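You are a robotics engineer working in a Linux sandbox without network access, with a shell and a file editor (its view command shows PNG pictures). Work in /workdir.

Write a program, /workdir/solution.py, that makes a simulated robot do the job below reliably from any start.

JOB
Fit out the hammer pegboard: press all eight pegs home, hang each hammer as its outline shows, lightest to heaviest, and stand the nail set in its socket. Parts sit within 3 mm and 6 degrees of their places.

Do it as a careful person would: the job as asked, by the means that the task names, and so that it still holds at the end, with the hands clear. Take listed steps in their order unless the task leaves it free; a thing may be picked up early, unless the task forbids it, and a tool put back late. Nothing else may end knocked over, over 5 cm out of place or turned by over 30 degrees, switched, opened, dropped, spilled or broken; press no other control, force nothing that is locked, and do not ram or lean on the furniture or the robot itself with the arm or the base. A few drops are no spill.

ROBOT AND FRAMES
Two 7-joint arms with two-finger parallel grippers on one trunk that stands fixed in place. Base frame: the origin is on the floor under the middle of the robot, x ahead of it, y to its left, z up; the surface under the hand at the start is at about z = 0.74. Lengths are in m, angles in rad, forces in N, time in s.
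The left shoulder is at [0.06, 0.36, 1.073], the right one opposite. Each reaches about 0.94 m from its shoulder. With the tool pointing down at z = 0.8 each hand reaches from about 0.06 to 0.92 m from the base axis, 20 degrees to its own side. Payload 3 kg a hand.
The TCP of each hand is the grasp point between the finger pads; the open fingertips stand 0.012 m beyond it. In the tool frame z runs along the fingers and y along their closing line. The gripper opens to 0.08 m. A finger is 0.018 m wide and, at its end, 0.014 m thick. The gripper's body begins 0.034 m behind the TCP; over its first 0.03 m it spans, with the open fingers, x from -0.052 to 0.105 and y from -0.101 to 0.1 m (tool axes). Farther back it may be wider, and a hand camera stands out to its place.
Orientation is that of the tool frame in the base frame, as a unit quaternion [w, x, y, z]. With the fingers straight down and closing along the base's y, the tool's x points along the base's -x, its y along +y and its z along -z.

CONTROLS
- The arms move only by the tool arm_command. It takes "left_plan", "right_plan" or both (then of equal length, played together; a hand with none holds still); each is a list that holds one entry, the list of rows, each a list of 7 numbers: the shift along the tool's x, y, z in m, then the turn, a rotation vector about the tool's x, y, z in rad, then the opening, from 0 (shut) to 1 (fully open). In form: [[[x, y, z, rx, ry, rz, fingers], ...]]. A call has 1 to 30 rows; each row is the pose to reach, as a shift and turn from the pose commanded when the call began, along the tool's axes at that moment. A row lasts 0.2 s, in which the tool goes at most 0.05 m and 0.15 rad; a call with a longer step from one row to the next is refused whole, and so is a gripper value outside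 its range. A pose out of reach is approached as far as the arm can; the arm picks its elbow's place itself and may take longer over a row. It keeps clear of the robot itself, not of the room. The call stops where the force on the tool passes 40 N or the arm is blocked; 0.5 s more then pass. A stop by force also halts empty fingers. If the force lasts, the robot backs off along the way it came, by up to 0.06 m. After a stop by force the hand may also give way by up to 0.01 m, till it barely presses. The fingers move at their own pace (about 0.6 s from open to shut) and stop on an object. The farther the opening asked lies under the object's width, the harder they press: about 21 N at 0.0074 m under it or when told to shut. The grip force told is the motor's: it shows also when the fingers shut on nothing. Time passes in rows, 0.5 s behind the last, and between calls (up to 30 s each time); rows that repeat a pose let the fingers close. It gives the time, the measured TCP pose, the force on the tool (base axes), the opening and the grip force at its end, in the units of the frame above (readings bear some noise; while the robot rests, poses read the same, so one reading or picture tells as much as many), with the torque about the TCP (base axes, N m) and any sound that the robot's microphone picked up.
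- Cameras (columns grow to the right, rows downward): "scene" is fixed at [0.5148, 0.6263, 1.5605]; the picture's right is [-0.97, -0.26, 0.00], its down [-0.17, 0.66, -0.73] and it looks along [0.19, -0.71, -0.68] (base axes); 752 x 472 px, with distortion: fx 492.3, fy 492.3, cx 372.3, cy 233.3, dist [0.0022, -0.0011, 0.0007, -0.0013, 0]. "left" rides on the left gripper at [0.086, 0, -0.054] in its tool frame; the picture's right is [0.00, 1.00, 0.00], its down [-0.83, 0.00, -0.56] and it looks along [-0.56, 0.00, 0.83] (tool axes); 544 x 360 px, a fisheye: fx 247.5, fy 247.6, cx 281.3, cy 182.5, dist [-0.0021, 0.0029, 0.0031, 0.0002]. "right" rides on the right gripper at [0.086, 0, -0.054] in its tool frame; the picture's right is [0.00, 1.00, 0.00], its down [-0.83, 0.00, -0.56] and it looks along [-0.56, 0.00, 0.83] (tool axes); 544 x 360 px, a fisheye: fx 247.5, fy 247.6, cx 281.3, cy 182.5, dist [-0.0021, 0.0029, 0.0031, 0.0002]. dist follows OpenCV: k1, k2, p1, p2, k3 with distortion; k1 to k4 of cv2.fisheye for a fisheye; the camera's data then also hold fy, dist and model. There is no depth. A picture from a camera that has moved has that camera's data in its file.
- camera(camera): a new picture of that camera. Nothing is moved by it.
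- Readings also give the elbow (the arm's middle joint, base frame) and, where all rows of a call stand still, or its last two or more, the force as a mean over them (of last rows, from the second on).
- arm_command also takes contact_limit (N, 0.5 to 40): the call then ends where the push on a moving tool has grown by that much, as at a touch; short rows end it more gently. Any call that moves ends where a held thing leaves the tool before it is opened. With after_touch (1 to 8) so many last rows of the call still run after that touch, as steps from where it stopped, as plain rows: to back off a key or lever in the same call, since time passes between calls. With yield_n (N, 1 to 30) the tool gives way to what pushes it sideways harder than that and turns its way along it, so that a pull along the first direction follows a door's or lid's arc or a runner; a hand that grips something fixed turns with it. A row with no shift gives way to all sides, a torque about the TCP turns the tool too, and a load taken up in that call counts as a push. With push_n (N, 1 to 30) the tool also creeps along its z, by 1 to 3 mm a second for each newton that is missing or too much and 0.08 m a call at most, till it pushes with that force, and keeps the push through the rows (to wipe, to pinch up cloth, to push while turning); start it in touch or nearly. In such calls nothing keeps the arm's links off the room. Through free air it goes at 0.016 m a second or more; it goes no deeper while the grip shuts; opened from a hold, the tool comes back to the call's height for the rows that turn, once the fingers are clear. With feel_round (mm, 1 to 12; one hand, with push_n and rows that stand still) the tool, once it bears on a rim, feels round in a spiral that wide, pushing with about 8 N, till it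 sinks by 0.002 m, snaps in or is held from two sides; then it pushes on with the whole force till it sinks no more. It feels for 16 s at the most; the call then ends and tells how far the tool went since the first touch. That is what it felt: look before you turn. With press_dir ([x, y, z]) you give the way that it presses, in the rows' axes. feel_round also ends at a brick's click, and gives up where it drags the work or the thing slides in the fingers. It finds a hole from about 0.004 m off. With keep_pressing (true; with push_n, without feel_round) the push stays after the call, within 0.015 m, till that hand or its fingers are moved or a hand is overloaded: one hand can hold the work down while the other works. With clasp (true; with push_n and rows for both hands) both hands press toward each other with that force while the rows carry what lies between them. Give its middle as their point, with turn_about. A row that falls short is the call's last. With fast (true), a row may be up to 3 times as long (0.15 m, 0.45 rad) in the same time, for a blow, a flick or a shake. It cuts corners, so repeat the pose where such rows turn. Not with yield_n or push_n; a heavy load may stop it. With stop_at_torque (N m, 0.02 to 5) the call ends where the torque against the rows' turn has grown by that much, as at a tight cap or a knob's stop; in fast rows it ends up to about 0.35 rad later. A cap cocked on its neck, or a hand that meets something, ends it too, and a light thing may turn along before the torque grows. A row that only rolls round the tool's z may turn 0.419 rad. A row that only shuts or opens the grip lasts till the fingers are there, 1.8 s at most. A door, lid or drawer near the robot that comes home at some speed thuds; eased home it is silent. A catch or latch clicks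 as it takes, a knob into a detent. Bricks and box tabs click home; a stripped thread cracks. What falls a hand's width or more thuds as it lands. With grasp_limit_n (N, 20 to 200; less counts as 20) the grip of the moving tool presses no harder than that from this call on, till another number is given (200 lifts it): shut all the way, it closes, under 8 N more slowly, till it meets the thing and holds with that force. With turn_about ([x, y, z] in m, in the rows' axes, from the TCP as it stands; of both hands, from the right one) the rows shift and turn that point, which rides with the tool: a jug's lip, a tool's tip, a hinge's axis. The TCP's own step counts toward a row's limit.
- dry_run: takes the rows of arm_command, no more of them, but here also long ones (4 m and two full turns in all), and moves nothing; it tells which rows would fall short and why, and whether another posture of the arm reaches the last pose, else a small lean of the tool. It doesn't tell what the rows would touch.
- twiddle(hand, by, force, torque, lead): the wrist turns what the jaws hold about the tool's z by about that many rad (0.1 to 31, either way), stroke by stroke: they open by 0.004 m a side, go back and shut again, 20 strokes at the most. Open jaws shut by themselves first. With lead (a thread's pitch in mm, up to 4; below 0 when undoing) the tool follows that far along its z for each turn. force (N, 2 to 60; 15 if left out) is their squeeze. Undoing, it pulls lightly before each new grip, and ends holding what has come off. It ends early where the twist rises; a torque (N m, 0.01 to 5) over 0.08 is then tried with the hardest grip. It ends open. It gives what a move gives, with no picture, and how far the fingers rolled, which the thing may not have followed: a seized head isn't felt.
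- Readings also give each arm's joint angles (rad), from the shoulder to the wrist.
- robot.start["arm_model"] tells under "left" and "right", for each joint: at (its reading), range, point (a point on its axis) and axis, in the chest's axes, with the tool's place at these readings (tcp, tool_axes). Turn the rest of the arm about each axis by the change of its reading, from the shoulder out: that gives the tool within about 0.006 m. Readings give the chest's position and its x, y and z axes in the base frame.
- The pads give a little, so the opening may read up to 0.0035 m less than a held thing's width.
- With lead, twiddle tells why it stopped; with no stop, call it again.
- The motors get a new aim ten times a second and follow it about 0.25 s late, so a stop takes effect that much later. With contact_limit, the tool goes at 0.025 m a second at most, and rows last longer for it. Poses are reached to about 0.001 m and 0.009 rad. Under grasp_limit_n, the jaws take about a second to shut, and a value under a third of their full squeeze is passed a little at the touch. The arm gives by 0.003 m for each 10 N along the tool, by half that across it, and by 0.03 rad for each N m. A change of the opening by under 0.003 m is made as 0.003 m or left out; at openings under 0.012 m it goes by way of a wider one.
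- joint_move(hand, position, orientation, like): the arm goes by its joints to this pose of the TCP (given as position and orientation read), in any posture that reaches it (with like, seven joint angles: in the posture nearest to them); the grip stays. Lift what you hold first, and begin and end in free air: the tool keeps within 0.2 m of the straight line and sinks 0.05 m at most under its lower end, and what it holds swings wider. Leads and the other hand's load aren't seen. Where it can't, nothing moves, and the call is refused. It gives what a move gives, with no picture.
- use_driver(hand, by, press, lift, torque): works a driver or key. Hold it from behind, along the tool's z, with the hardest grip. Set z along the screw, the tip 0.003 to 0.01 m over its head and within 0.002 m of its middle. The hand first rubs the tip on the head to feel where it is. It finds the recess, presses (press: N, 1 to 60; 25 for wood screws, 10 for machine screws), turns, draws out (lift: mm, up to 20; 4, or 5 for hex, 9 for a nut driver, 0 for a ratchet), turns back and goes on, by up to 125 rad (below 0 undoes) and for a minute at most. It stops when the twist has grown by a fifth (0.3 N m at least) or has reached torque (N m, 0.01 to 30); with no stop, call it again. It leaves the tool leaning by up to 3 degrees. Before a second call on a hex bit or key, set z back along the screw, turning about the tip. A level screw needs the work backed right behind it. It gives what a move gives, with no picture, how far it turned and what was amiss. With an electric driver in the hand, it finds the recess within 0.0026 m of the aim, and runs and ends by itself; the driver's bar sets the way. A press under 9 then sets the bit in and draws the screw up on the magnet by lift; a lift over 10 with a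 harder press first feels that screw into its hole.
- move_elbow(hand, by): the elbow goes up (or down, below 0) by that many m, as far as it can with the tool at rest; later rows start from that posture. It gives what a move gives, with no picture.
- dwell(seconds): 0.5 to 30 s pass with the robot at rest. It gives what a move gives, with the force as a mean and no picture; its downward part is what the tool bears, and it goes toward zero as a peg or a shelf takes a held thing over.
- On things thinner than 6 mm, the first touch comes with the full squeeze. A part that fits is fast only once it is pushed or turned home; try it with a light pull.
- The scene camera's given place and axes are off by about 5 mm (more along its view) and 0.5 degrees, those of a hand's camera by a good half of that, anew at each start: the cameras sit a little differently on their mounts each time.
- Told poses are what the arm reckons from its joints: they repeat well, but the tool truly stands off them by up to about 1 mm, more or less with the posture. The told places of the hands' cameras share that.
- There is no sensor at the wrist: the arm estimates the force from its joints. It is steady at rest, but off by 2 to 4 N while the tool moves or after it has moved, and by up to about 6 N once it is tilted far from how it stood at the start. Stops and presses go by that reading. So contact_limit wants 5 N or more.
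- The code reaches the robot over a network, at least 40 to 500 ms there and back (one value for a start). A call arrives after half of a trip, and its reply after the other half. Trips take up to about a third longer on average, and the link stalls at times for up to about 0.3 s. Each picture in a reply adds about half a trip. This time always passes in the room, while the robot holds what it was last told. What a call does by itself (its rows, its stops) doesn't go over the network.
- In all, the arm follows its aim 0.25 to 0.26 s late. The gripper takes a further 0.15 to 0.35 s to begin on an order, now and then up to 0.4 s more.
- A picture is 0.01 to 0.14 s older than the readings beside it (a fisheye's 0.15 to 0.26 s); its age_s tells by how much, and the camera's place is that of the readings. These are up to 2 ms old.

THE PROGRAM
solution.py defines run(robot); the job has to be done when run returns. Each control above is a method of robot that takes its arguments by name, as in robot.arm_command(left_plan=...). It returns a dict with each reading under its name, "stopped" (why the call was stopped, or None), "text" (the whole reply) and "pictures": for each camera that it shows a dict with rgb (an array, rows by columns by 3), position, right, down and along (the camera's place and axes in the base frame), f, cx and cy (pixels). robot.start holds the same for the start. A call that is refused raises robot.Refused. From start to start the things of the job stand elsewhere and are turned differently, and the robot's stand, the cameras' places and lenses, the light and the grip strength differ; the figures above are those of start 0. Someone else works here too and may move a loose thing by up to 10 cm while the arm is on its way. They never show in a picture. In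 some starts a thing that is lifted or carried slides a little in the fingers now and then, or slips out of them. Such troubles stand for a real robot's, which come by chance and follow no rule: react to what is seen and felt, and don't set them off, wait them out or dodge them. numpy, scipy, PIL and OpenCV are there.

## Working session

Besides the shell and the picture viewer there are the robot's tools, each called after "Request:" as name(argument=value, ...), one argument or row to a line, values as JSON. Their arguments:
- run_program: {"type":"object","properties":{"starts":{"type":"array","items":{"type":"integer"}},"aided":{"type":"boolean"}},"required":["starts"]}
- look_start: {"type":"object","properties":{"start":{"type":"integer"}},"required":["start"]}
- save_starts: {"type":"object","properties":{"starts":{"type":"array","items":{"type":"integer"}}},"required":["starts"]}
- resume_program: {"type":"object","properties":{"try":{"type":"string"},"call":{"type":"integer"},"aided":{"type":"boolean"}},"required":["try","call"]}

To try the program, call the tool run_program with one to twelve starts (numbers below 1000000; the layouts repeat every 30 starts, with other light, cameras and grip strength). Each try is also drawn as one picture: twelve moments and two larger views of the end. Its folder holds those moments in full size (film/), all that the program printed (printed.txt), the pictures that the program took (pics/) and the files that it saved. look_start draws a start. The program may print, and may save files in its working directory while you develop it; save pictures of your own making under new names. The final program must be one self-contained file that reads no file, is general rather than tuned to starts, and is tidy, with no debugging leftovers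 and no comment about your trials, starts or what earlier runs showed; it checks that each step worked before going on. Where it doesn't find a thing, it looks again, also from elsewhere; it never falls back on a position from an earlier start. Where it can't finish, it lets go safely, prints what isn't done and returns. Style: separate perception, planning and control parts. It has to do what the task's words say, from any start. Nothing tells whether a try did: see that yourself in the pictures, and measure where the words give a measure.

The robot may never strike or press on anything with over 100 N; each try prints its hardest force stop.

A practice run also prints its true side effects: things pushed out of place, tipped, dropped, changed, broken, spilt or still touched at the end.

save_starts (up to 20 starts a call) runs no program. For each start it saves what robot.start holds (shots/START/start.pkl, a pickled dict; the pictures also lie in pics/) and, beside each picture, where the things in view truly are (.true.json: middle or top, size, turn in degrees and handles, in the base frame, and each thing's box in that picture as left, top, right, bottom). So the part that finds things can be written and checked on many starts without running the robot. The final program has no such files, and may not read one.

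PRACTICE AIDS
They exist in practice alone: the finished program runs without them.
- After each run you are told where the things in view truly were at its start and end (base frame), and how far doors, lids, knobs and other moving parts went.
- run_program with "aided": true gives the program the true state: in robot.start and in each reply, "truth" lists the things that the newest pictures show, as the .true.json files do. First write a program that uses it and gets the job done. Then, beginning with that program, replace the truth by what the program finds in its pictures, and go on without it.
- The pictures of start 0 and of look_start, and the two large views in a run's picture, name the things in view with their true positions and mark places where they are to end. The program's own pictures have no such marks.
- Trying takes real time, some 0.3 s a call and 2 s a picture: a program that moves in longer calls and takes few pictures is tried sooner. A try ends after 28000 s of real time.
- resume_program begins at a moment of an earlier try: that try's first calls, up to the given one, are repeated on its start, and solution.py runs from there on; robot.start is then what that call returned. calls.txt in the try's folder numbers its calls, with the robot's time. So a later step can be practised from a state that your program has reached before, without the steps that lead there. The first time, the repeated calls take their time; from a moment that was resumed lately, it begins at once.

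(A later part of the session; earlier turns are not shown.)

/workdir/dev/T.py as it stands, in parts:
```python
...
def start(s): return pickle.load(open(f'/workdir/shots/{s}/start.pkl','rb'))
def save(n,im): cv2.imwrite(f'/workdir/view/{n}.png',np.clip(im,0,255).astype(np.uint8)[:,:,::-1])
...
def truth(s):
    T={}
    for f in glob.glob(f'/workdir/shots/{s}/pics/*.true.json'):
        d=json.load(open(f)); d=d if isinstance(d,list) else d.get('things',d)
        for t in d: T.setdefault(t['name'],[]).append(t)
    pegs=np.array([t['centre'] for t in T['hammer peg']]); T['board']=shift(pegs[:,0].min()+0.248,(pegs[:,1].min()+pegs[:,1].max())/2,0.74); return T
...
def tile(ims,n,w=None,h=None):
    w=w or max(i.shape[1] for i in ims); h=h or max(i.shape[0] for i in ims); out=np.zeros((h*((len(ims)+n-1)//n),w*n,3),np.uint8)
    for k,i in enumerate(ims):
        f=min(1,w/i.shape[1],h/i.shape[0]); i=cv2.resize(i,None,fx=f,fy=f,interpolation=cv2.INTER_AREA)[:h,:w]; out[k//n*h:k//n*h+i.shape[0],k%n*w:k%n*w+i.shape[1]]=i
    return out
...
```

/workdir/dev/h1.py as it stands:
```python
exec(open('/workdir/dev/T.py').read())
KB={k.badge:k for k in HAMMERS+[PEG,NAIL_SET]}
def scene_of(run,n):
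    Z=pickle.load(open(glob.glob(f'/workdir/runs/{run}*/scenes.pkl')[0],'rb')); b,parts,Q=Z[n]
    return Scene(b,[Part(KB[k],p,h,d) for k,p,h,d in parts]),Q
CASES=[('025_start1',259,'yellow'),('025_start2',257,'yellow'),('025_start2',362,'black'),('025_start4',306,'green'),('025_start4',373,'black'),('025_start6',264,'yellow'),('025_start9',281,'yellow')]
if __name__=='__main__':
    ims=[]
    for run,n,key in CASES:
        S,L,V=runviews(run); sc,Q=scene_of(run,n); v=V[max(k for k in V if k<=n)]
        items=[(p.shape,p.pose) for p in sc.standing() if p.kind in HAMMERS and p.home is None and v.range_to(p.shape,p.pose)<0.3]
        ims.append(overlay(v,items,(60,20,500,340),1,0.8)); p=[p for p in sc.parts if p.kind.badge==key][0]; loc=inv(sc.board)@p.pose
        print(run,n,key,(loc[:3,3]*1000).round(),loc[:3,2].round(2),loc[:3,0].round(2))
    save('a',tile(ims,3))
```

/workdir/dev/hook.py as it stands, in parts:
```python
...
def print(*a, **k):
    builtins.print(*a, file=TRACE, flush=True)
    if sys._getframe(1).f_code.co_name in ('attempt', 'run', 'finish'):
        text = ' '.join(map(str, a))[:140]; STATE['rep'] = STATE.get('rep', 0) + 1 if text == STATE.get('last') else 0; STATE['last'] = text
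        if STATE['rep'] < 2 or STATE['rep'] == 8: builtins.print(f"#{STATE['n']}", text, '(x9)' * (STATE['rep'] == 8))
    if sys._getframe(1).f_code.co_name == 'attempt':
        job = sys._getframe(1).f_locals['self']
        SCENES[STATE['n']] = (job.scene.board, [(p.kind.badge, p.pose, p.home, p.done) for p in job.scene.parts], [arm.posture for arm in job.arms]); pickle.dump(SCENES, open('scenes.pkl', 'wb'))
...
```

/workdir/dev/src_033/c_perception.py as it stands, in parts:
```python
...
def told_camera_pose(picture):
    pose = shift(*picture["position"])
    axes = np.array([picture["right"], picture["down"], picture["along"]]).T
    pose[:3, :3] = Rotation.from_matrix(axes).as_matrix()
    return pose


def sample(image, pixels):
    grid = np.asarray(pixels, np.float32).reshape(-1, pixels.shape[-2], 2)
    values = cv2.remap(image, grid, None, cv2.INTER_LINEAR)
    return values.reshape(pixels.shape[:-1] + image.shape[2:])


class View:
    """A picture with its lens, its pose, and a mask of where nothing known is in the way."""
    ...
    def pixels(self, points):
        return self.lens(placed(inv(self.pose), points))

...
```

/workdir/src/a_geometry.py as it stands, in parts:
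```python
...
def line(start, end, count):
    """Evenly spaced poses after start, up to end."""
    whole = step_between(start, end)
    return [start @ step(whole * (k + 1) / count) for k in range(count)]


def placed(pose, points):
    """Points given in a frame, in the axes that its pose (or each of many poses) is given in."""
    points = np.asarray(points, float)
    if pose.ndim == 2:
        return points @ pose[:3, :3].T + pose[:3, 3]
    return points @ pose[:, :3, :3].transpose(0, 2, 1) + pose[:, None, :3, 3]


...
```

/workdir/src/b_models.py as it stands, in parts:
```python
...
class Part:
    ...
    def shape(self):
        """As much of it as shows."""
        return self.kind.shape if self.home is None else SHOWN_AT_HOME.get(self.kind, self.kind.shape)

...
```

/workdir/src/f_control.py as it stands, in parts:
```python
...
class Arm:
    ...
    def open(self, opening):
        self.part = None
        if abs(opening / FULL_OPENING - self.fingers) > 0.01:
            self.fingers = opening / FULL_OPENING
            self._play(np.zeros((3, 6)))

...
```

Request:
run_program(
  starts=[4,5,6,7,8,9],
  aided=true,
)

```text
start 4: the program ran to its end; ended at 1351 s after 722 calls; force stops 0; side effects: none; picture: runs/037_start4/film.png
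truly, at the start (base frame, m): yellow tack hammer middle [0.662, -0.077, 0.748], turned -100.0 degrees; green curved claw hammer middle [0.703, -0.244, 0.751], turned -86.0 degrees; black straight claw hammer middle [0.679, 0.333, 0.752], turned -91.0 degrees; white cross peen hammer middle [0.744, 0.167, 0.753], turned -100.0 degrees; nail set middle [0.684, -0.334, 0.756], turned -90.0 degrees; hammer peg middle [0.622, 0.059, 0.782], turned -90.0 degrees; hammer peg middle [0.622, 0.011, 0.782], turned -90.0 degrees; hammer peg middle [0.664, 0.059, 0.782], turned -90.0 degrees; hammer peg middle [0.664, 0.011, 0.782], turned -90.0 degrees; hammer peg middle [0.706, 0.059, 0.782], turned -90.0 degrees; hammer peg middle [0.706, 0.011, 0.782], turned -90.0 degrees; hammer peg middle [0.748, 0.059, 0.782], turned -90.0 degrees; hammer peg middle [0.748, 0.011, 0.782], turned -90.0 degrees
truly, at the end (base frame, m): yellow tack hammer middle [0.857, 0.239, 0.917], turned -90.0 degrees; green curved claw hammer middle [0.853, 0.121, 0.905], turned -91.0 degrees; black straight claw hammer middle [0.852, -0.021, 0.901], turned -90.0 degrees; white cross peen hammer middle [0.85, -0.145, 0.909], turned -89.0 degrees; nail set middle [0.841, -0.208, 0.877], turned 0.0 degrees; hammer peg middle [0.848, -0.165, 0.991], turned -90.0 degrees; hammer peg middle [0.848, -0.119, 0.991], turned 92.0 degrees; hammer peg middle [0.848, 0.007, 1.001], turned 91.0 degrees; hammer peg middle [0.848, -0.042, 1.007], turned 90.0 degrees; hammer peg middle [0.848, 0.145, 1.006], turned 89.0 degrees; hammer peg middle [0.848, 0.099, 1.002], turned 90.0 degrees; hammer peg middle [0.848, 0.256, 1.008], turned 138.0 degrees; hammer peg middle [0.848, 0.214, 1.008], turned 91.0 degrees
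lay drag | #391 drop at [-128. -310.  166.]
pin_ pin_ | #449 drop at [-133. -370.   62.]
 | #478 drop at [-134. -370.   96.]
 | #496 drop at [-133. -370.   55.]
#518 nail set: things lie otherwise than they did 
#527 nail set: it slipped out of the fingers 
#543 nail set: things lie otherwise than they did 
 | #555 drop at [-133. -345.  103.]
lay | #602 drop at [-134. -369.   58.]
lay | #641 drop at [-134. -369.   54.]
 | #668 drop at [-134. -369.   89.]
#722 Done: the pegs, the hammers and the nail set are home. 

#722 calls 722 t 1350.5 cpu 138.20602544

start 5: the program ran to its end; ended at 1693 s after 738 calls; force stops 0; side effects: none; picture: runs/037_start5/film.png
truly, at the start (base frame, m): yellow tack hammer middle [0.704, -0.148, 0.748], turned -97.0 degrees; green curved claw hammer middle [0.717, -0.276, 0.751], turned -94.0 degrees; black straight claw hammer middle [0.668, 0.284, 0.752], turned -84.0 degrees; white cross peen hammer middle [0.703, 0.137, 0.753], turned -98.0 degrees; nail set middle [0.684, -0.384, 0.756], turned -90.0 degrees; hammer peg middle [0.622, 0.009, 0.782], turned -90.0 degrees; hammer peg middle [0.622, -0.039, 0.782], turned -90.0 degrees; hammer peg middle [0.664, 0.009, 0.782], turned -90.0 degrees; hammer peg middle [0.664, -0.039, 0.782], turned -90.0 degrees; hammer peg middle [0.706, 0.009, 0.782], turned -90.0 degrees; hammer peg middle [0.706, -0.039, 0.782], turned -90.0 degrees; hammer peg middle [0.748, 0.009, 0.782], turned -90.0 degrees; hammer peg middle [0.748, -0.039, 0.782], turned -90.0 degrees
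truly, at the end (base frame, m): yellow tack hammer middle [0.855, 0.19, 0.917], turned -90.0 degrees; green curved claw hammer middle [0.856, 0.072, 0.904], turned -90.0 degrees; black straight claw hammer middle [0.854, -0.072, 0.9], turned -89.0 degrees; white cross peen hammer middle [0.851, -0.194, 0.909], turned -90.0 degrees; nail set middle [0.666, -0.481, 0.746], turned -92.0 degrees; hammer peg middle [0.848, 0.164, 1.008], turned 90.0 degrees; hammer peg middle [0.848, 0.206, 1.008], turned -90.0 degrees; hammer peg middle [0.848, 0.095, 1.005], turned 90.0 degrees; hammer peg middle [0.848, 0.049, 1.001], turned 87.0 degrees; hammer peg middle [0.848, -0.044, 1.0], turned 89.0 degrees; hammer peg middle [0.848, -0.093, 1.007], turned 2.0 degrees; hammer peg middle [0.848, -0.215, 0.991], turned -89.0 degrees; hammer peg middle [0.848, -0.169, 0.991], turned -90.0 degrees
#321 8 oz curved claw hammer: it doesn't sit right 
#340 8 oz curved claw hammer: it doesn't sit right 
lay drag | #437 drop at [-116. -281.  210.]
lay | #482 drop at [-133. -369.   29.]
#492 nail set: things lie otherwise than they did 
 | #503 drop at [-131. -334.  121.]
#522 nail set: it is not where it was 
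#535 nail set: things lie otherwise than they did 
pin_ pin_ pin_ | #568 drop at [-131. -370.   61.]
 | #597 drop at [-135. -370.   55.]
 | #626 drop at [-132. -328.  128.]
pin_ | #666 drop at [-132. -358.   91.]
#683 nail set: no grasp takes it home 
#686 nail set: no grasp takes it home 
#709 nail set: no grasp takes it home (x9)
#738 Not done: nail set. 

#738 calls 738 t 1692.8 cpu 288.911459307

start 6: the program ran to its end; ended at 1384 s after 698 calls; force stops 0; side effects: none; picture: runs/037_start6/film.png
truly, at the start (base frame, m): yellow tack hammer middle [0.701, -0.135, 0.748], turned -96.0 degrees; green curved claw hammer middle [0.679, -0.31, 0.751], turned -88.0 degrees; black straight claw hammer middle [0.691, 0.288, 0.752], turned -84.0 degrees; white cross peen hammer middle [0.709, 0.111, 0.753], turned -100.0 degrees; nail set middle [0.684, -0.384, 0.756], turned -90.0 degrees; hammer peg middle [0.622, 0.009, 0.782], turned -90.0 degrees; hammer peg middle [0.622, -0.039, 0.782], turned -90.0 degrees; hammer peg middle [0.664, 0.009, 0.782], turned -90.0 degrees; hammer peg middle [0.664, -0.039, 0.782], turned -90.0 degrees; hammer peg middle [0.706, 0.009, 0.782], turned -90.0 degrees; hammer peg middle [0.706, -0.039, 0.782], turned -90.0 degrees; hammer peg middle [0.748, 0.009, 0.782], turned -90.0 degrees; hammer peg middle [0.748, -0.039, 0.782], turned -90.0 degrees
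truly, at the end (base frame, m): yellow tack hammer middle [0.856, 0.189, 0.917], turned -89.0 degrees; green curved claw hammer middle [0.854, 0.071, 0.905], turned -90.0 degrees; black straight claw hammer middle [0.853, -0.071, 0.901], turned -90.0 degrees; white cross peen hammer middle [0.851, -0.194, 0.909], turned -90.0 degrees; nail set middle [0.84, -0.258, 0.877], turned 0.0 degrees; hammer peg middle [0.848, 0.164, 1.008], turned 90.0 degrees; hammer peg middle [0.848, 0.206, 1.007], turned -91.0 degrees; hammer peg middle [0.848, 0.095, 1.006], turned 90.0 degrees; hammer peg middle [0.848, 0.048, 1.001], turned 89.0 degrees; hammer peg middle [0.848, -0.043, 1.001], turned 89.0 degrees; hammer peg middle [0.848, -0.093, 1.007], turned 46.0 degrees; hammer peg middle [0.848, -0.215, 0.991], turned -88.0 degrees; hammer peg middle [0.848, -0.169, 0.991], turned -90.0 degrees
 | #367 drop at [-137. -323.  128.]
#385 nail set: no grasp takes it home 
#388 nail set: no grasp takes it home 
#400 nail set: things lie otherwise than they did 
pin_ pin_ pin_ | #449 drop at [-132. -340.  116.]
pin_ | #494 drop at [-131. -334.  117.]
#509 nail set: things lie otherwise than they did 
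pin_ | #545 drop at [-133. -370.   72.]
 | #577 drop at [-107. -264.  232.]
 | #606 drop at [-133. -370.   78.]
 | #630 drop at [-133. -370.   86.]
 | #647 drop at [-133. -370.   96.]
#698 Done: the pegs, the hammers and the nail set are home. 

#698 calls 698 t 1383.7 cpu 198.767096246

start 7: the program ran to its end; ended at 1227 s after 592 calls; force stops 1, the hardest at 40 N; side effects: none; picture: runs/037_start7/film.png
truly, at the start (base frame, m): yellow tack hammer middle [0.671, -0.143, 0.748], turned -85.0 degrees; green curved claw hammer middle [0.697, -0.284, 0.751], turned -80.0 degrees; black straight claw hammer middle [0.71, 0.289, 0.752], turned -83.0 degrees; white cross peen hammer middle [0.693, 0.098, 0.753], turned -101.0 degrees; nail set middle [0.684, -0.384, 0.756], turned -90.0 degrees; hammer peg middle [0.622, 0.009, 0.782], turned -90.0 degrees; hammer peg middle [0.622, -0.039, 0.782], turned -90.0 degrees; hammer peg middle [0.664, 0.009, 0.782], turned -90.0 degrees; hammer peg middle [0.664, -0.039, 0.782], turned -90.0 degrees; hammer peg middle [0.706, 0.009, 0.782], turned -90.0 degrees; hammer peg middle [0.706, -0.039, 0.782], turned -90.0 degrees; hammer peg middle [0.748, 0.009, 0.782], turned -90.0 degrees; hammer peg middle [0.748, -0.039, 0.782], turned -90.0 degrees
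truly, at the end (base frame, m): yellow tack hammer middle [0.856, 0.19, 0.917], turned -90.0 degrees; green curved claw hammer middle [0.854, 0.071, 0.905], turned -91.0 degrees; black straight claw hammer middle [0.853, -0.071, 0.9], turned -89.0 degrees; white cross peen hammer middle [0.851, -0.194, 0.909], turned -89.0 degrees; nail set middle [0.771, -0.524, 0.745], turned 88.0 degrees; hammer peg middle [0.848, 0.164, 1.008], turned 90.0 degrees; hammer peg middle [0.848, 0.206, 1.008], turned -90.0 degrees; hammer peg middle [0.848, 0.095, 1.006], turned 90.0 degrees; hammer peg middle [0.848, 0.048, 1.001], turned 88.0 degrees; hammer peg middle [0.848, -0.044, 1.0], turned 89.0 degrees; hammer peg middle [0.848, -0.093, 1.007], turned 11.0 degrees; hammer peg middle [0.848, -0.215, 0.991], turned -88.0 degrees; hammer peg middle [0.848, -0.169, 0.991], turned -90.0 degrees
 | #364 drop at [-133. -368.   56.]
#390 nail set: the fingers didn't close on it 
#416 nail set: it slipped out of the fingers 
 | #437 drop at [-131. -334.  118.]
pin_ lay | #505 drop at [-134. -331.  120.]
#527 nail set: it is not where it was 
#536 nail set: no grasp takes it home 
#539 nail set: no grasp takes it home 
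#566 nail set: no grasp takes it home (x9)
#592 Not done: nail set. 
pin_
#592 calls 592 t 1226.6 cpu 213.784117181

start 8: the program ran to its end; ended at 1577 s after 764 calls; force stops 0; side effects: none; picture: runs/037_start8/film.png
truly, at the start (base frame, m): yellow tack hammer middle [0.664, -0.158, 0.748], turned -80.0 degrees; green curved claw hammer middle [0.717, -0.298, 0.751], turned -97.0 degrees; black straight claw hammer middle [0.714, 0.261, 0.752], turned -90.0 degrees; white cross peen hammer middle [0.658, 0.111, 0.753], turned -92.0 degrees; nail set middle [0.684, -0.384, 0.756], turned -90.0 degrees; hammer peg middle [0.622, 0.009, 0.782], turned -90.0 degrees; hammer peg middle [0.622, -0.039, 0.782], turned -90.0 degrees; hammer peg middle [0.664, 0.009, 0.782], turned -90.0 degrees; hammer peg middle [0.664, -0.039, 0.782], turned -90.0 degrees; hammer peg middle [0.706, 0.009, 0.782], turned -90.0 degrees; hammer peg middle [0.706, -0.039, 0.782], turned -90.0 degrees; hammer peg middle [0.748, 0.009, 0.782], turned -90.0 degrees; hammer peg middle [0.748, -0.039, 0.782], turned -90.0 degrees
truly, at the end (base frame, m): yellow tack hammer middle [0.856, 0.189, 0.917], turned -91.0 degrees; green curved claw hammer middle [0.853, 0.071, 0.905], turned -91.0 degrees; black straight claw hammer middle [0.854, -0.072, 0.9], turned -89.0 degrees; white cross peen hammer middle [0.851, -0.195, 0.909], turned -90.0 degrees; nail set middle [0.671, -0.481, 0.745], turned 178.0 degrees; hammer peg middle [0.848, 0.164, 1.008], turned 90.0 degrees; hammer peg middle [0.848, 0.206, 1.008], turned -90.0 degrees; hammer peg middle [0.848, 0.095, 1.006], turned 90.0 degrees; hammer peg middle [0.848, 0.048, 1.001], turned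 90.0 degrees; hammer peg middle [0.848, -0.044, 1.0], turned 90.0 degrees; hammer peg middle [0.848, -0.093, 1.007], turned -14.0 degrees; hammer peg middle [0.848, -0.215, 0.991], turned -88.0 degrees; hammer peg middle [0.848, -0.169, 0.991], turned -90.0 degrees
 | #366 drop at [-133. -369.   96.]
lay | #413 drop at [-133. -369.   31.]
 | #441 drop at [-133. -370.   74.]
 | #475 drop at [-114. -303.  186.]
lay | #519 drop at [-133. -370.   87.]
#530 nail set: things lie otherwise than they did 
 | #543 drop at [-134. -326.  128.]
#579 nail set: it slipped out of the fingers 
#595 nail set: things lie otherwise than they did 
pin_ lay | #629 drop at [-133. -329.  122.]
#640 nail set: no grasp takes it home 
pin_ drag | #690 drop at [-134. -363.   90.]
#707 nail set: no grasp takes it home 
#729 nail set: no grasp takes it home (x9)
#764 Not done: nail set. 

#764 calls 764 t 1577.4 cpu 318.264980601

start 9: the program ran to its end; ended at 1397 s after 714 calls; force stops 0; side effects: none; picture: runs/037_start9/film.png
truly, at the start (base frame, m): yellow tack hammer middle [0.71, -0.177, 0.748], turned -85.0 degrees; green curved claw hammer middle [0.688, -0.299, 0.751], turned -92.0 degrees; black straight claw hammer middle [0.693, 0.226, 0.752], turned -89.0 degrees; white cross peen hammer middle [0.714, 0.094, 0.753], turned -82.0 degrees; nail set middle [0.684, -0.384, 0.756], turned -90.0 degrees; hammer peg middle [0.622, 0.009, 0.782], turned -90.0 degrees; hammer peg middle [0.622, -0.039, 0.782], turned -90.0 degrees; hammer peg middle [0.664, 0.009, 0.782], turned -90.0 degrees; hammer peg middle [0.664, -0.039, 0.782], turned -90.0 degrees; hammer peg middle [0.706, 0.009, 0.782], turned -90.0 degrees; hammer peg middle [0.706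, -0.039, 0.782], turned -90.0 degrees; hammer peg middle [0.748, 0.009, 0.782], turned -90.0 degrees; hammer peg middle [0.748, -0.039, 0.782], turned -90.0 degrees
truly, at the end (base frame, m): yellow tack hammer middle [0.856, 0.189, 0.917], turned -90.0 degrees; green curved claw hammer middle [0.854, 0.071, 0.905], turned -90.0 degrees; black straight claw hammer middle [0.855, -0.071, 0.9], turned -89.0 degrees; white cross peen hammer middle [0.852, -0.194, 0.909], turned -89.0 degrees; nail set middle [0.839, -0.258, 0.877], turned -178.0 degrees; hammer peg middle [0.848, 0.164, 1.008], turned 90.0 degrees; hammer peg middle [0.848, 0.206, 1.008], turned -90.0 degrees; hammer peg middle [0.848, 0.095, 1.006], turned 90.0 degrees; hammer peg middle [0.848, 0.048, 1.001], turned 89.0 degrees; hammer peg middle [0.848, -0.044, 1.0], turned 90.0 degrees; hammer peg middle [0.848, -0.093, 1.007], turned 13.0 degrees; hammer peg middle [0.848, -0.215, 0.991], turned -88.0 degrees; hammer peg middle [0.848, -0.169, 0.991], turned -90.0 degrees
lay | #391 drop at [-114. -278.  215.]
 | #418 drop at [-136. -369.   60.]
#433 nail set: the fingers didn't close on it 
 | #459 drop at [-137. -369.   88.]
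#470 nail set: things lie otherwise than they did 
 | #484 drop at [-137. -360.   90.]
drag | #524 drop at [-136. -369.   88.]
#540 nail set: things lie otherwise than they did 
lay | #573 drop at [-136. -369.   61.]
lay | #614 drop at [-137. -369.   87.]
 | #634 drop at [-136. -369.   34.]
#714 Done: the pegs, the hammers and the nail set are home. 

#714 calls 714 t 1397.0 cpu 165.211516432
```

```bash
cd /workdir && cat /tmp/off.txt; cat dev/v1.py; cat dev/show.sh; dev/show.sh 037_start5 666 700 150 | head -50; python3 dev/c6.py 037_start5:690 037_start7:545 037_start8:715
```

```text
Counter({'fetch': 30, 'relay': 26, 'pin fetch': 2, 'pin relay': 1, 'drag fetch': 1})

ok 1.0 max time 60
Counter({'relay': 17, 'pin fetch': 16, 'drag fetch': 13, 'pin relay': 6, 'pin pin fetch': 4, 'drag relay': 2, 'fetch': 1, 'NONE': 1})
34 (-13,-197,5) 94/1:
ok 0.9833333333333333 max time 163
exec(open('/workdir/dev/T.py').read())
ims=[]
for run,a,b,n in [x.split(':') for x in sys.argv[1:]]:
    S,L,V=runviews(run)
    for k in [k for k in V if int(a)<=k<=int(b)][:int(n)]:
        im=np.ascontiguousarray(np.clip(255*(V[k].rgb/255)**0.8,0,255).astype(np.uint8)); cv2.putText(im,f'{run[9:]} {k} {V[k].hand}',(10,20),0,0.6,(255,0,0),2); ims.append(im)
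save('a',tile(ims,3))
#!/bin/sh
awk -v a=$2 -v b=$3 '/^  #/{n=substr($1,2)+0} n>=a&&n<=b' /workdir/runs/$1/trace.txt | cut -c1-${4:-190} | sed "s/  */ /g; s/{'contact_limit': \([0-9.]*\)}/CL\1/; s/the force on the tool changed by as much as was asked/TOUCH/; s/ dq 0.0.//" | uniq
 #666 t=1432 arm_c r [ 725.8 -374.2 842.7] F[0.3, 1.1, -0.4] o10.2 
DROP
 #667 t=1433 arm_c r [ 725.8 -374.3 843. ] F[-1.2, -0.3, -0.8] o30.2 
 #669 t=1439 joint r [ 522.5 -442.1 1035.4] F[-0.3, 2.2, -1.7] o30.2 
 #670 t=1441 joint r [ 350.4 -499.4 1199.5] F[1.4, 1.0, -1.5] o30.2 
 #671 t=1443 joint l [ 520.2 311.4 1087.7] F[-0.4, -1.0, -1.4] o43.6 
 #672 t=1446 joint l [687.8 124.7 975.2] F[0.9, -1.0, -2.5] o43.6 
search_resting red s=0.00 v=0.00 w=0.00 (0.1s)
seen 
update red LOST 
 #675 t=1450 joint l [ 504.9 327. 1095.8] F[0.3, 0.3, -2.3] o43.6 
 #676 t=1452 joint l [ 349.7 499. 1199.7] F[0.8, -0.3, -2.5] o43.6 
 #677 t=1455 joint r [ 518.8 -327.8 1087.6] F[1.1, -1.1, -1.2] o30.2 
 #678 t=1458 joint r [ 686.8 -155.3 975.1] F[1.5, -0.3, -0.2] o30.2 
search_resting red s=0.79 v=1.00 w=0.71 err [-1.7 -2.1 -1. ] truth [ 666. -481. 746.] yaw -92.0 tilt 86 (0.5s)
seen 
update red FOUND err [-1.7 -2.1 -1. ] truth [ 666. -481. 746.] yaw -92.0 tilt 86
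plan_fetch None (1.1s)
plan_relay None (8.6s)
best_choice None (0.0s)
best_choice None (0.7s)
best_choice None (0.0s)
 #681 t=1474 joint r [ 637.6 -483.6 891.7] F[2.4, 0.8, -1.1] o30.2 
seen ['re 0.73/1.00']
update red [ 0. 5.9 0.2 -5.6 0. -0. ] err [-1.2 -1.3 -1. ] truth [ 666. -481. 746.] yaw -92.0 tilt 86
nail set: no grasp takes it home
plan_fetch None (0.9s)
plan_relay None (9.2s)
best_choice None (0.0s)
best_choice None (0.6s)
best_choice None (0.0s)
 #684 t=1489 joint r [ 638.5 -482.3 892.2] F[1.4, -0.1, -0.8] o30.2 
seen ['re 0.87/1.00']
update red [-2. 2. -0.5 -1.3 -0.9 0. ] err [-1.7 -0.5 0.2] truth [ 666. -481. 746.] yaw -92.0 tilt 86
nail set: no grasp takes it home
plan_fetch None (0.9s)
plan_relay None (8.6s)
best_choice None (0.0s)
best_choice None (0.7s)
best_choice None (0.0s)
 #687 t=1503 joint r [ 638.2 -481.6 892.2] F[2.0, 0.5, -0.5] o30.2 
seen ['re 0.78/1.00']
update red [ 2. 1. 0.4 -0.9 0.9 0. ] err [-1.3 -0.2 -1. ] truth [ 666. -481. 746.] yaw -92.0 tilt 86
nail set: no grasp takes it home
plan_fetch None (0.9s)
plan_relay None (8.4s)
best_choice None (0.0s)
best_choice None (0.7s)
best_choice None (0.0s)
 #690 t=1518 joint r [ 641.5 -468.9 891.6] F[0.2, 0.9, -2.6] o30.2 
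037_start5 689 top [-151. -465.    5.] tip [-255. -468.    5.]
   fetch None relay None slide None 14s 2s
037_start7 545 top [ -93. -478.    5.] tip [-197. -474.    5.]
   fetch None relay None slide None 12s 2s
037_start8 716 top [-147. -468.    5.] tip [-251. -465.    5.]
   fetch None relay None slide None 14s 2s
```

```bash
cd /workdir && dev/show.sh 037_start7 505 548 170 | grep -v "^seen\|^plan_\|^best_" | head -70; grep -n "STOP\|stopped\|force on the tool passed" runs/037_start7/trace.txt | head -5;  python3 dev/v1.py 037_start5:678:690:2 037_start7:510:545:5 037_start8:700:716:2
```

```text
 #505 t=980 arm_c r [ 731.8 -345.2 875.2] F[0.2, 0.1, 0.1] o10.3 
DROP
 #506 t=982 arm_c r [ 731.7 -345.2 875.2] F[0.2, 0.0, 0.5] o30.0 ['heard: thud, thud']
 #508 t=987 joint r [ 540.5 -422.3 1037.4] F[-0.4, 1.4, -1.0] o30.0 
 #509 t=989 joint r [ 349.6 -500.1 1199.9] F[0.1, 0.4, 0.5] o30.0 
 #510 t=992 joint l [ 486.6 245.8 1010.2] F[-1.3, -1.0, -0.3] o43.7 
 #511 t=994 joint l [584.2 64.5 875.5] F[0.1, 0.0, -1.0] o43.7 
search_resting red s=0.00 v=0.00 w=0.00 (0.1s)
update red LOST 
 #514 t=997 joint l [ 476.4 265.5 1024.1] F[0.9, -2.0, -0.8] o43.7 
 #515 t=1000 joint l [ 350.1 499.6 1199.9] F[-0.5, -0.6, 0.0] o43.7 
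 #516 t=1002 joint r [ 486.5 -304.3 1010.7] F[-1.9, 0.7, 0.1] o30.0 
 #517 t=1004 joint r [ 584.3 -164.8 875.2] F[-0.4, 0.2, 0.5] o30.0 
search_resting red s=0.65 v=1.00 w=0.64 err [-49.9 47.2 0. ] truth [ 771. -524. 745.] yaw 88.0 tilt 89 (0.6s)
update red FOUND err [-49.9 47.2 0. ] truth [ 771. -524. 745.] yaw 88.0 tilt 89
DO pin_
 #520 t=1020 arm_c r [ 583.9 -165.1 875.4] F[-1.3, 0.5, -1.2] o79.8 
 #521 t=1021 joint r [ 607.6 -260.4 867.4] F[0.0, 0.5, -1.1] o79.8 
 #522 t=1023 joint r [ 628.5 -343.3 860.6] F[-1.1, -1.3, -0.2] o79.8 
 #523 t=1024 joint r [ 645.7 -410.5 855.9] F[0.2, 0.7, -0.1] o79.8 
 #524 t=1026 joint r [ 666.6 -492.1 848.7] F[0.8, 1.5, 0.7] o79.8 
 #525 t=1028 arm_c r [ 684.8 -492.3 831.2] F[0.0, 0.3, 1.0] o79.8 
search_resting red s=0.40 v=1.00 w=0.39 err [11.7 1.1 0. ] truth [ 771. -524. 745.] yaw 88.0 tilt 89 (0.8s)
update red LOST 
nail set: it is not where it was
 #528 t=1032 arm_c r [ 666.2 -491.1 848.1] F[0.8, 0.2, 0.1] o79.8 
 #529 t=1033 joint r [ 655.5 -500. 895.4] F[0.0, 0.2, -1.3] o79.8 
 #530 t=1035 joint r [ 646.9 -507.5 932.3] F[0.0, 0.1, -1.8] o79.8 
 #531 t=1036 joint r [ 636.9 -514.9 974.4] F[0.2, 0.7, 0.2] o79.8 
search_resting red s=0.63 v=1.00 w=0.61 err [-48.4 36. 0. ] truth [ 771. -524. 745.] yaw 88.0 tilt 89 (0.4s)
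update red FOUND err [-48.4 36. 0. ] truth [ 771. -524. 745.] yaw 88.0 tilt 89
 #534 t=1053 joint r [ 696.5 -488.3 891.9] F[-0.3, -0.1, 0.3] o79.8 
search_resting red s=0.68 v=1.00 w=0.68 err [-48. 33.5 0. ] truth [ 771. -524. 745.] yaw 88.0 tilt 89 (1.0s)
update red [ 0. -4. 0.4 1.6 0. -0. ] err [-48. 33.5 0. ] truth [ 771. -524. 745.] yaw 88.0 tilt 89
nail set: no grasp takes it home
 #537 t=1072 joint r [ 697. -490.3 892. ] F[-0.9, 0.3, 0.7] o79.8 
search_resting red s=0.57 v=1.00 w=0.45 err [ -4.6 -43.7 0. ] truth [ 771. -524. 745.] yaw 88.0 tilt 89 (0.7s)
update red [ 0. 1.1 0.3 -0.6 -0. 0. ] err [-47.7 34. 0. ] truth [ 771. -524. 745.] yaw 88.0 tilt 89
nail set: no grasp takes it home
 #540 t=1088 joint r [ 665.2 -490.2 879. ] F[-0.9, 1.1, 0.6] o79.8 
update red [ 0. -0.7 -0.1 0.1 -0. 0. ] err [-47.8 33.3 0. ] truth [ 771. -524. 745.] yaw 88.0 tilt 89
nail set: no grasp takes it home
 #543 t=1100 joint r [ 665.4 -490.2 879. ] F[-0.9, 1.0, 0.7] o79.8 
update red [ 0. -0.2 0.3 0.2 -0. -0. ] err [-47.5 33.3 0. ] truth [ 771. -524. 745.] yaw 88.0 tilt 89
nail set: no grasp takes it home
 #546 t=1114 joint r [ 697.5 -490.9 891.8] F[-0.8, -0.3, -0.1] o79.8 
search_resting red s=0.73 v=1.00 w=0.63 err [-48.1 33.4 0. ] truth [ 771. -524. 745.] yaw 88.0 tilt 89 (0.6s)
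update red [ 0. -0.1 -0.5 0.3 -0. -0. ] err [-48. 33.5 0. ] truth [ 771. -524. 745.] yaw 88.0 tilt 89
nail set: no grasp takes it home
537:  #463 t=896 arm_c r [ 709.7 -431.7  760.2] F[-0.2, 0.5, 1.1] o4.2 {'push_n': 6} the force on the tool passed its limit at 40 N (the readings are from after the stop) 
```

View /workdir/view/a.png

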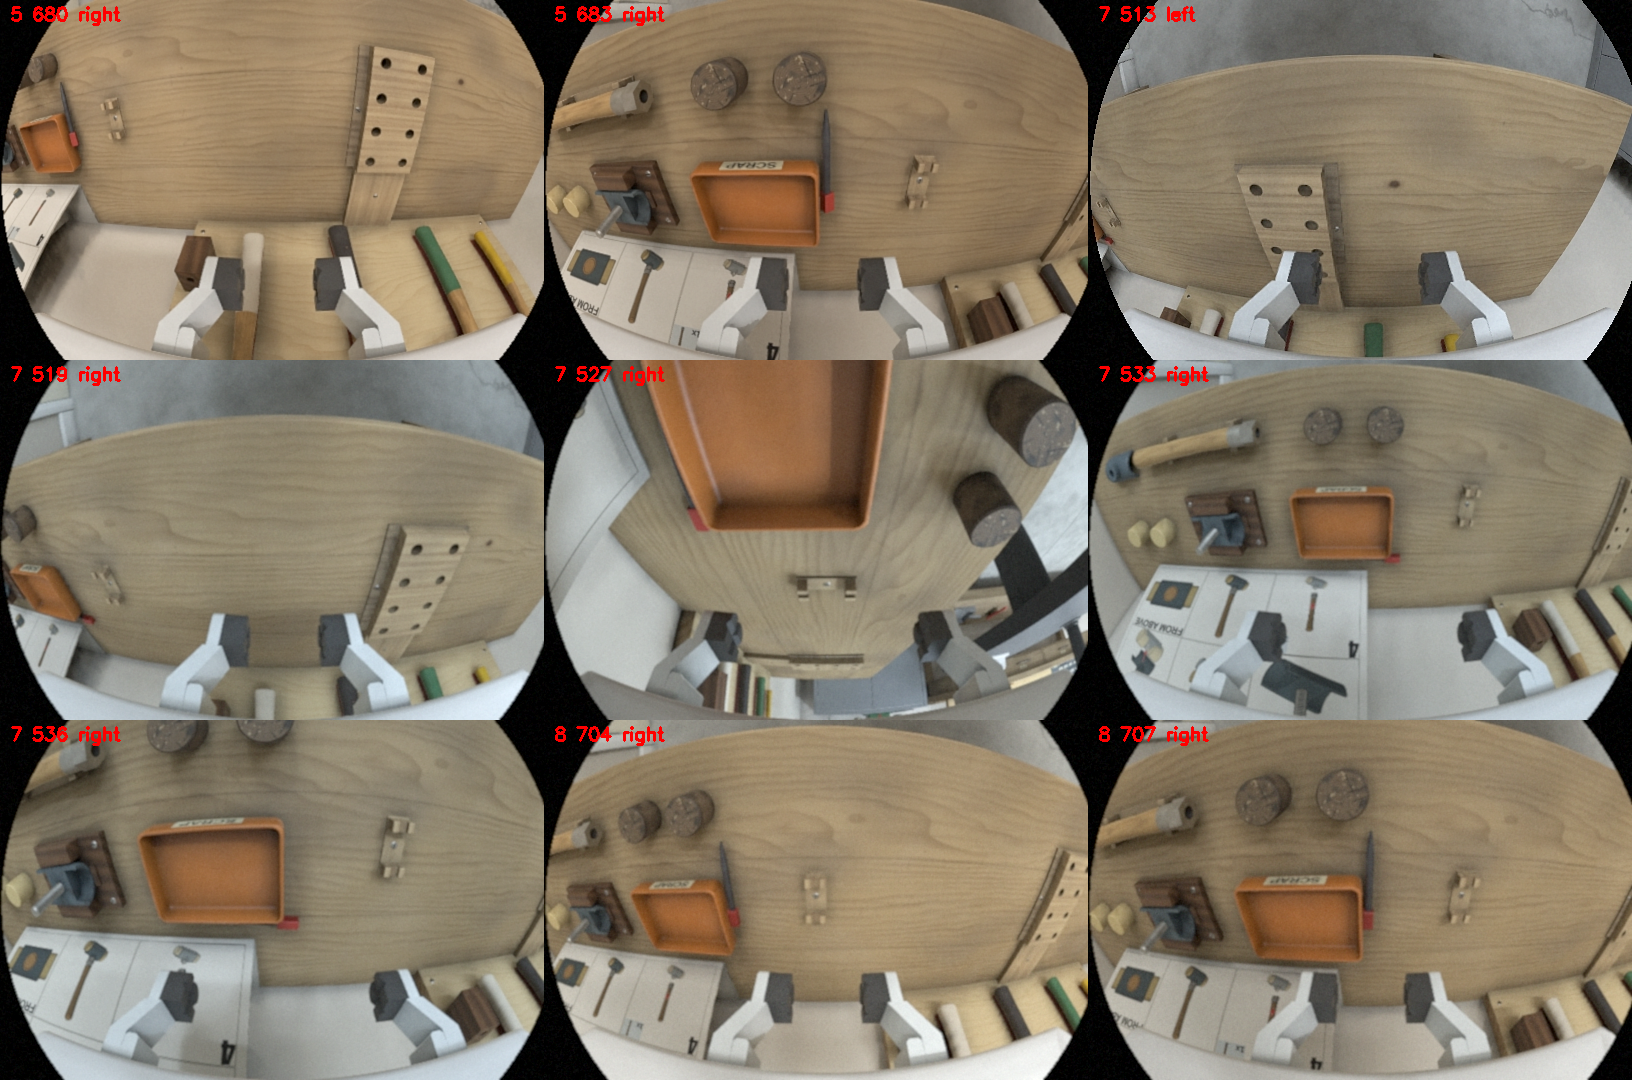

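```bash
cd /workdir && dev/show.sh 037_start7 452 472 200 | grep -v "^seen\|^plan_\|^best_\|joint" | head -40; for s in 4 5 6 8; do echo == $s; grep -A22 "^DO pin_" runs/037_start$s/trace.txt | grep "push_n.: 6\|^update\|^DO\|^nail" | cut -c1-150 | sed "s/  */ /g"; done; cat /tmp/off.txt
```

```text
 #453 t=877 arm_c r [ 762.3 -314.6 891.8] F[0.1, 0.1, 0.6] o0.0 
 #454 t=879 arm_c r [ 744.6 -315.8 908.9] F[1.0, -0.4, -0.8] o0.0 
 #457 t=884 arm_c r [ 721.9 -467.6 832.7] F[0.0, -0.6, -0.5] o0.0 
update red [ 0. 0.9 0.7 -0.3 0. -0. ] err [-1.4 2.1 0. ] truth [ 743. -477. 745.] yaw 158.0 tilt 89
gap 8.6
 #460 t=888 arm_c r [ 722. -466.7 797.7] F[-0.3, 0.2, 1.1] o0.0 CL15 
 #461 t=892 arm_c r [ 722.7 -466.7 762.6] F[-0.9, 0.4, 2.6] o0.0 CL9.0 
 #462 t=894 arm_c r [ 723.1 -466.5 760. ] F[-1.3, 0.9, 7.2] o0.0 {'push_n': 6} 
 #463 t=896 arm_c r [ 709.7 -431.7 760.2] F[-0.2, 0.5, 1.1] o4.2 {'push_n': 6} the force on the tool passed its limit at 40 N (the readings are from after the stop) 
 #464 t=897 arm_c r [ 709. -431.8 760.1] F[0.4, 0.4, 2.5] o0.0 
 #465 t=900 arm_c r [ 708.6 -431.8 829.8] F[-0.1, -0.3, -0.5] o0.0 
update red [-1.6 -1.3 -0.8 -0.6 0.6 0.3] err [-2.2 0.5 0. ] truth [ 729. -442. 745.] yaw 157.0 tilt 89
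 #471 t=920 arm_c r [ 702. -440.3 891.5] F[0.4, 1.2, -1.4] o35.0 
== 4
DO pin_
update red [ 0. -4. 0.9 0.2 -0. -0. ] err [1.6 0.1 0. ] truth [ 848. -148. 745.] yaw -91.0 tilt 89
 #411 t=782 arm_c r [846.8 -90.1 761.2] F[4.1, -0.7, 5.3] o80.2 {'push_n': 6} 
 #412 t=787 arm_c r [767.2 -86.8 761. ] F[5.3, -0.9, 5.0] o80.2 {'push_n': 6} 
update red [-4.3 11.8 -1.6 -0.9 3.1 -0. ] err [-2.3 -0.2 3.4] truth [ 762. -145. 745.] yaw -87.0 tilt 89
DO pin_
update red [ 0.2 -0.6 -0.6 -2.2 -2.6 -0.1] err [ 0.3 -0.9 0.9] truth [ 762. -145. 745.] yaw -87.0 tilt 89
 #426 t=822 arm_c r [ 767.3 -136. 763.8] F[-0.6, 0.8, 6.8] o0.0 {'push_n': 6} 
 #427 t=827 arm_c r [ 688.9 -138.1 755.5] F[6.5, 0.8, 4.8] o0.0 {'push_n': 6} 
update red [-10.2 -49.4 1.8 -3.5 -0.7 -0.1] err [ 0.8 -1.1 0. ] truth [ 735. -144. 745.] yaw -84.0 tilt 89
== 5
DO pin_
update red LOST 
nail set: it is not where it was
update red FOUND err [ 75. -15.8 0. ] truth [ 758. -476. 745.] yaw -168.0 tilt 89
DO pin_
update red [ 0. -8.6 -17.8 137.6 0. -0. ] err [-0.7 0.1 0. ] truth [ 758. -476. 745.] yaw -168.0 tilt 89
nail set: things lie otherwise than they did
DO pin_
update red [ 0. -0.4 1.1 -0.8 0. -0. ] err [ 0.6 -0.7 0. ] truth [ 758. -476. 745.] yaw -168.0 tilt 89
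 #546 t=1189 arm_c r [ 797.5 -467.5 766.1] F[-3.6, 1.7, 5.8] o0.0 {'push_n': 6} 
 #547 t=1194 arm_c r [ 782.7 -389.8 765.8] F[0.9, -3.7, 5.8] o0.0 {'push_n': 6} 
update red [-1.2 -6.3 -2.8 -1.3 0.1 -0.1] err [-1.2 -1. 0. ] truth [ 744. -405. 745.] yaw -167.0 tilt 89
DO pin_
update red [ 0. -0.9 -0.1 -0.4 0. -0. ] err [ 1.3 -1.3 -1. ] truth [ 823. -489. 746.] yaw -56.0 tilt 90
 #640 t=1380 arm_c r [ 806.3 -457.8 765.4] F[-1.6, 0.4, 5.3] o0.0 {'push_n': 6} 
 #641 t=1385 arm_c r [ 762.6 -392.2 765.8] F[2.2, -0.6, 6.5] o0.0 {'push_n': 6} 
update red [-0.5 0.8 -0.3 0.8 0.1 0.1] err [-0.3 -1.3 0. ] truth [ 780. -423. 745.] yaw 124.0 tilt 89
== 6
DO pin_
update red [13.1 5.5 -0.5 -2.9 9.4 0.2] err [-1.2 -0.1 0. ] truth [ 815. -514. 745.] yaw -92.0 tilt 89
nail set: things lie otherwise than they did
DO pin_
update red [ 0. 0.3 -1. -0.6 -0. 0. ] err [-0.1 0.1 0. ] truth [ 815. -514. 745.] yaw -92.0 tilt 89
 #407 t=806 arm_c r [ 777.9 -465.9 764.9] F[-0.7, 0.0, 4.8] o79.4 {'push_n': 6} 
 #408 t=811 arm_c r [ 781.6 -386.7 764.8] F[2.4, -0.9, 5.8] o79.9 {'push_n': 6} 
update red [-1.4 -0.9 1.3 0.3 -0.2 -0.3] err [-1. 0.2 0. ] truth [ 818. -434. 745.] yaw -93.0 tilt 89
DO pin_
update red [ 0. 0.1 -1.1 0.8 -0. -0. ] err [ 0.1 -0.8 0. ] truth [ 818. -434. 745.] yaw -93.0 tilt 89
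 #422 t=851 arm_c r [ 785.3 -393. 760.8] F[-0.4, 0.5, 5.2] o79.4 {'push_n': 6} 
 #423 t=854 arm_c r [ 753.1 -356.9 760.8] F[0.6, -2.0, 6.2] o79.9 {'push_n': 6} 
update red [-1.7 0.5 3.2 -2. 2.4 -0.2] err [-2.5 1.4 2.6] truth [ 785. -398. 745.] yaw -92.0 tilt 89
DO pin_
update red [0. 1. 2.8 0.3 0. 0. ] err [-0.4 1.4 0. ] truth [ 724. -467. 745.] yaw 174.0 tilt 89
 #472 t=950 arm_c r [ 734.1 -467.3 761.3] F[-0.2, 0.1, 6.0] o0.0 {'push_n': 6} 
 #473 t=953 arm_c r [ 740.6 -417.7 761.3] F[2.1, -1.2, 5.9] o0.0 {'push_n': 6} 
update red [-1.1 -0.6 -0.7 -1.2 -0. -0. ] err [-2.1 -0.8 0. ] truth [ 731. -417. 745.] yaw 174.0 tilt 89
DO pin_
update red [ 0. -0. -0.4 0.8 -0. -0. ] err [-2. 0. 0.] truth [ 750. -451. 745.] yaw 39.0 tilt 89
 #526 t=1085 arm_c r [ 761.6 -444.8 763. ] F[-2.3, 1.2, 7.0] o0.0 {'push_n': 6} 
 #527 t=1090 arm_c r [ 771.3 -366.3 762.9] F[-0.3, -1.4, 6.2] o0.0 {'push_n': 6} 
update red [-1.8 -1.3 -0.6 1.8 -0.1 0.1] err [-2. -0.5 0. ] truth [ 760. -372. 745.] yaw 37.0 tilt 89
update red [ 0. -0.4 1. -0.5 -0. -0. ] err [-0.7 -0.6 0. ] truth [ 760. -372. 745.] yaw 37.0 tilt 89
== 8
DO pin_
update red [-0. -2. 1. 0.3 -0. -0. ] err [ 0.9 -1.1 -1. ] truth [ 821. -496. 746.] yaw -151.0 tilt 91
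 #557 t=1039 arm_c r [ 806.3 -463.1 766. ] F[-2.4, 0.8, 6.8] o0.0 {'push_n': 6} 
 #558 t=1044 arm_c r [ 767.7 -394.4 765.6] F[0.0, -1.3, 5.0] o0.0 {'push_n': 6} 
update red [-0.9 1. 0.7 1.2 -0. 0.1] err [-0.8 -1.4 0. ] truth [ 782. -427. 745.] yaw -151.0 tilt 89
DO pin_
update red [ 0.4 -0. 1. -1.2 -5.4 -0.1] err [-6. -1.1 0. ] truth [ 818. -514. 745.] yaw 0.0 tilt 89
 #648 t=1240 arm_c r [ 777.2 -467.9 765. ] F[-1.3, 0.8, 6.0] o79.9 {'push_n': 6} 
 #649 t=1244 arm_c r [ 777.2 -387.9 764.8] F[1.0, -0.9, 5.7] o79.9 {'push_n': 6} 
update red [-1.2 0.5 -7. -0.2 -0. -0.3] err [ 1.4 -0.6 0. ] truth [ 818. -435. 745.] yaw 0.0 tilt 89
DO drag
Counter({'fetch': 30, 'relay': 26, 'pin fetch': 2, 'pin relay': 1, 'drag fetch': 1})

ok 1.0 max time 60
Counter({'relay': 17, 'pin fetch': 16, 'drag fetch': 13, 'pin relay': 6, 'pin pin fetch': 4, 'drag relay': 2, 'fetch': 1, 'NONE': 1})
34 (-13,-197,5) 94/1:
ok 0.9833333333333333 max time 163
```

```bash
cd /workdir && cat /tmp/off.txt | tail -n +7; cat > /tmp/m.py <<'EOF'
exec(open('/workdir/dev/T.py').read())
import glob
ims=[]
for s in [0,3,5,7,8,11,14,17,21,24,26,29]:
    try: T=truth(s)
    except Exception as e: print(s,e); continue
    b=T['board']; S=start(s); p=S['pictures']['scene']; v=View(p,told_camera_pose(p))
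    g=np.mgrid[-0.36:0.0:0.001,-0.40:-0.66:-0.001].transpose(1,2,0)
    px=v.pixels(placed(b,np.dstack([g,np.full(g.shape[:2],0.012)])))
    im=np.ascontiguousarray(sample(v.rgb,px)).astype(np.uint8)
    for x in (-325,-258,-212,-105): cv2.line(im,(0,x+360),(260,x+360),(255,0,0),1)
    cv2.line(im,(70,0),(70,360),(0,0,255),1); ims.append(im)
save('a',tile(ims,6))
EOF
python3 /tmp/m.py
```

```text
(no output)
```

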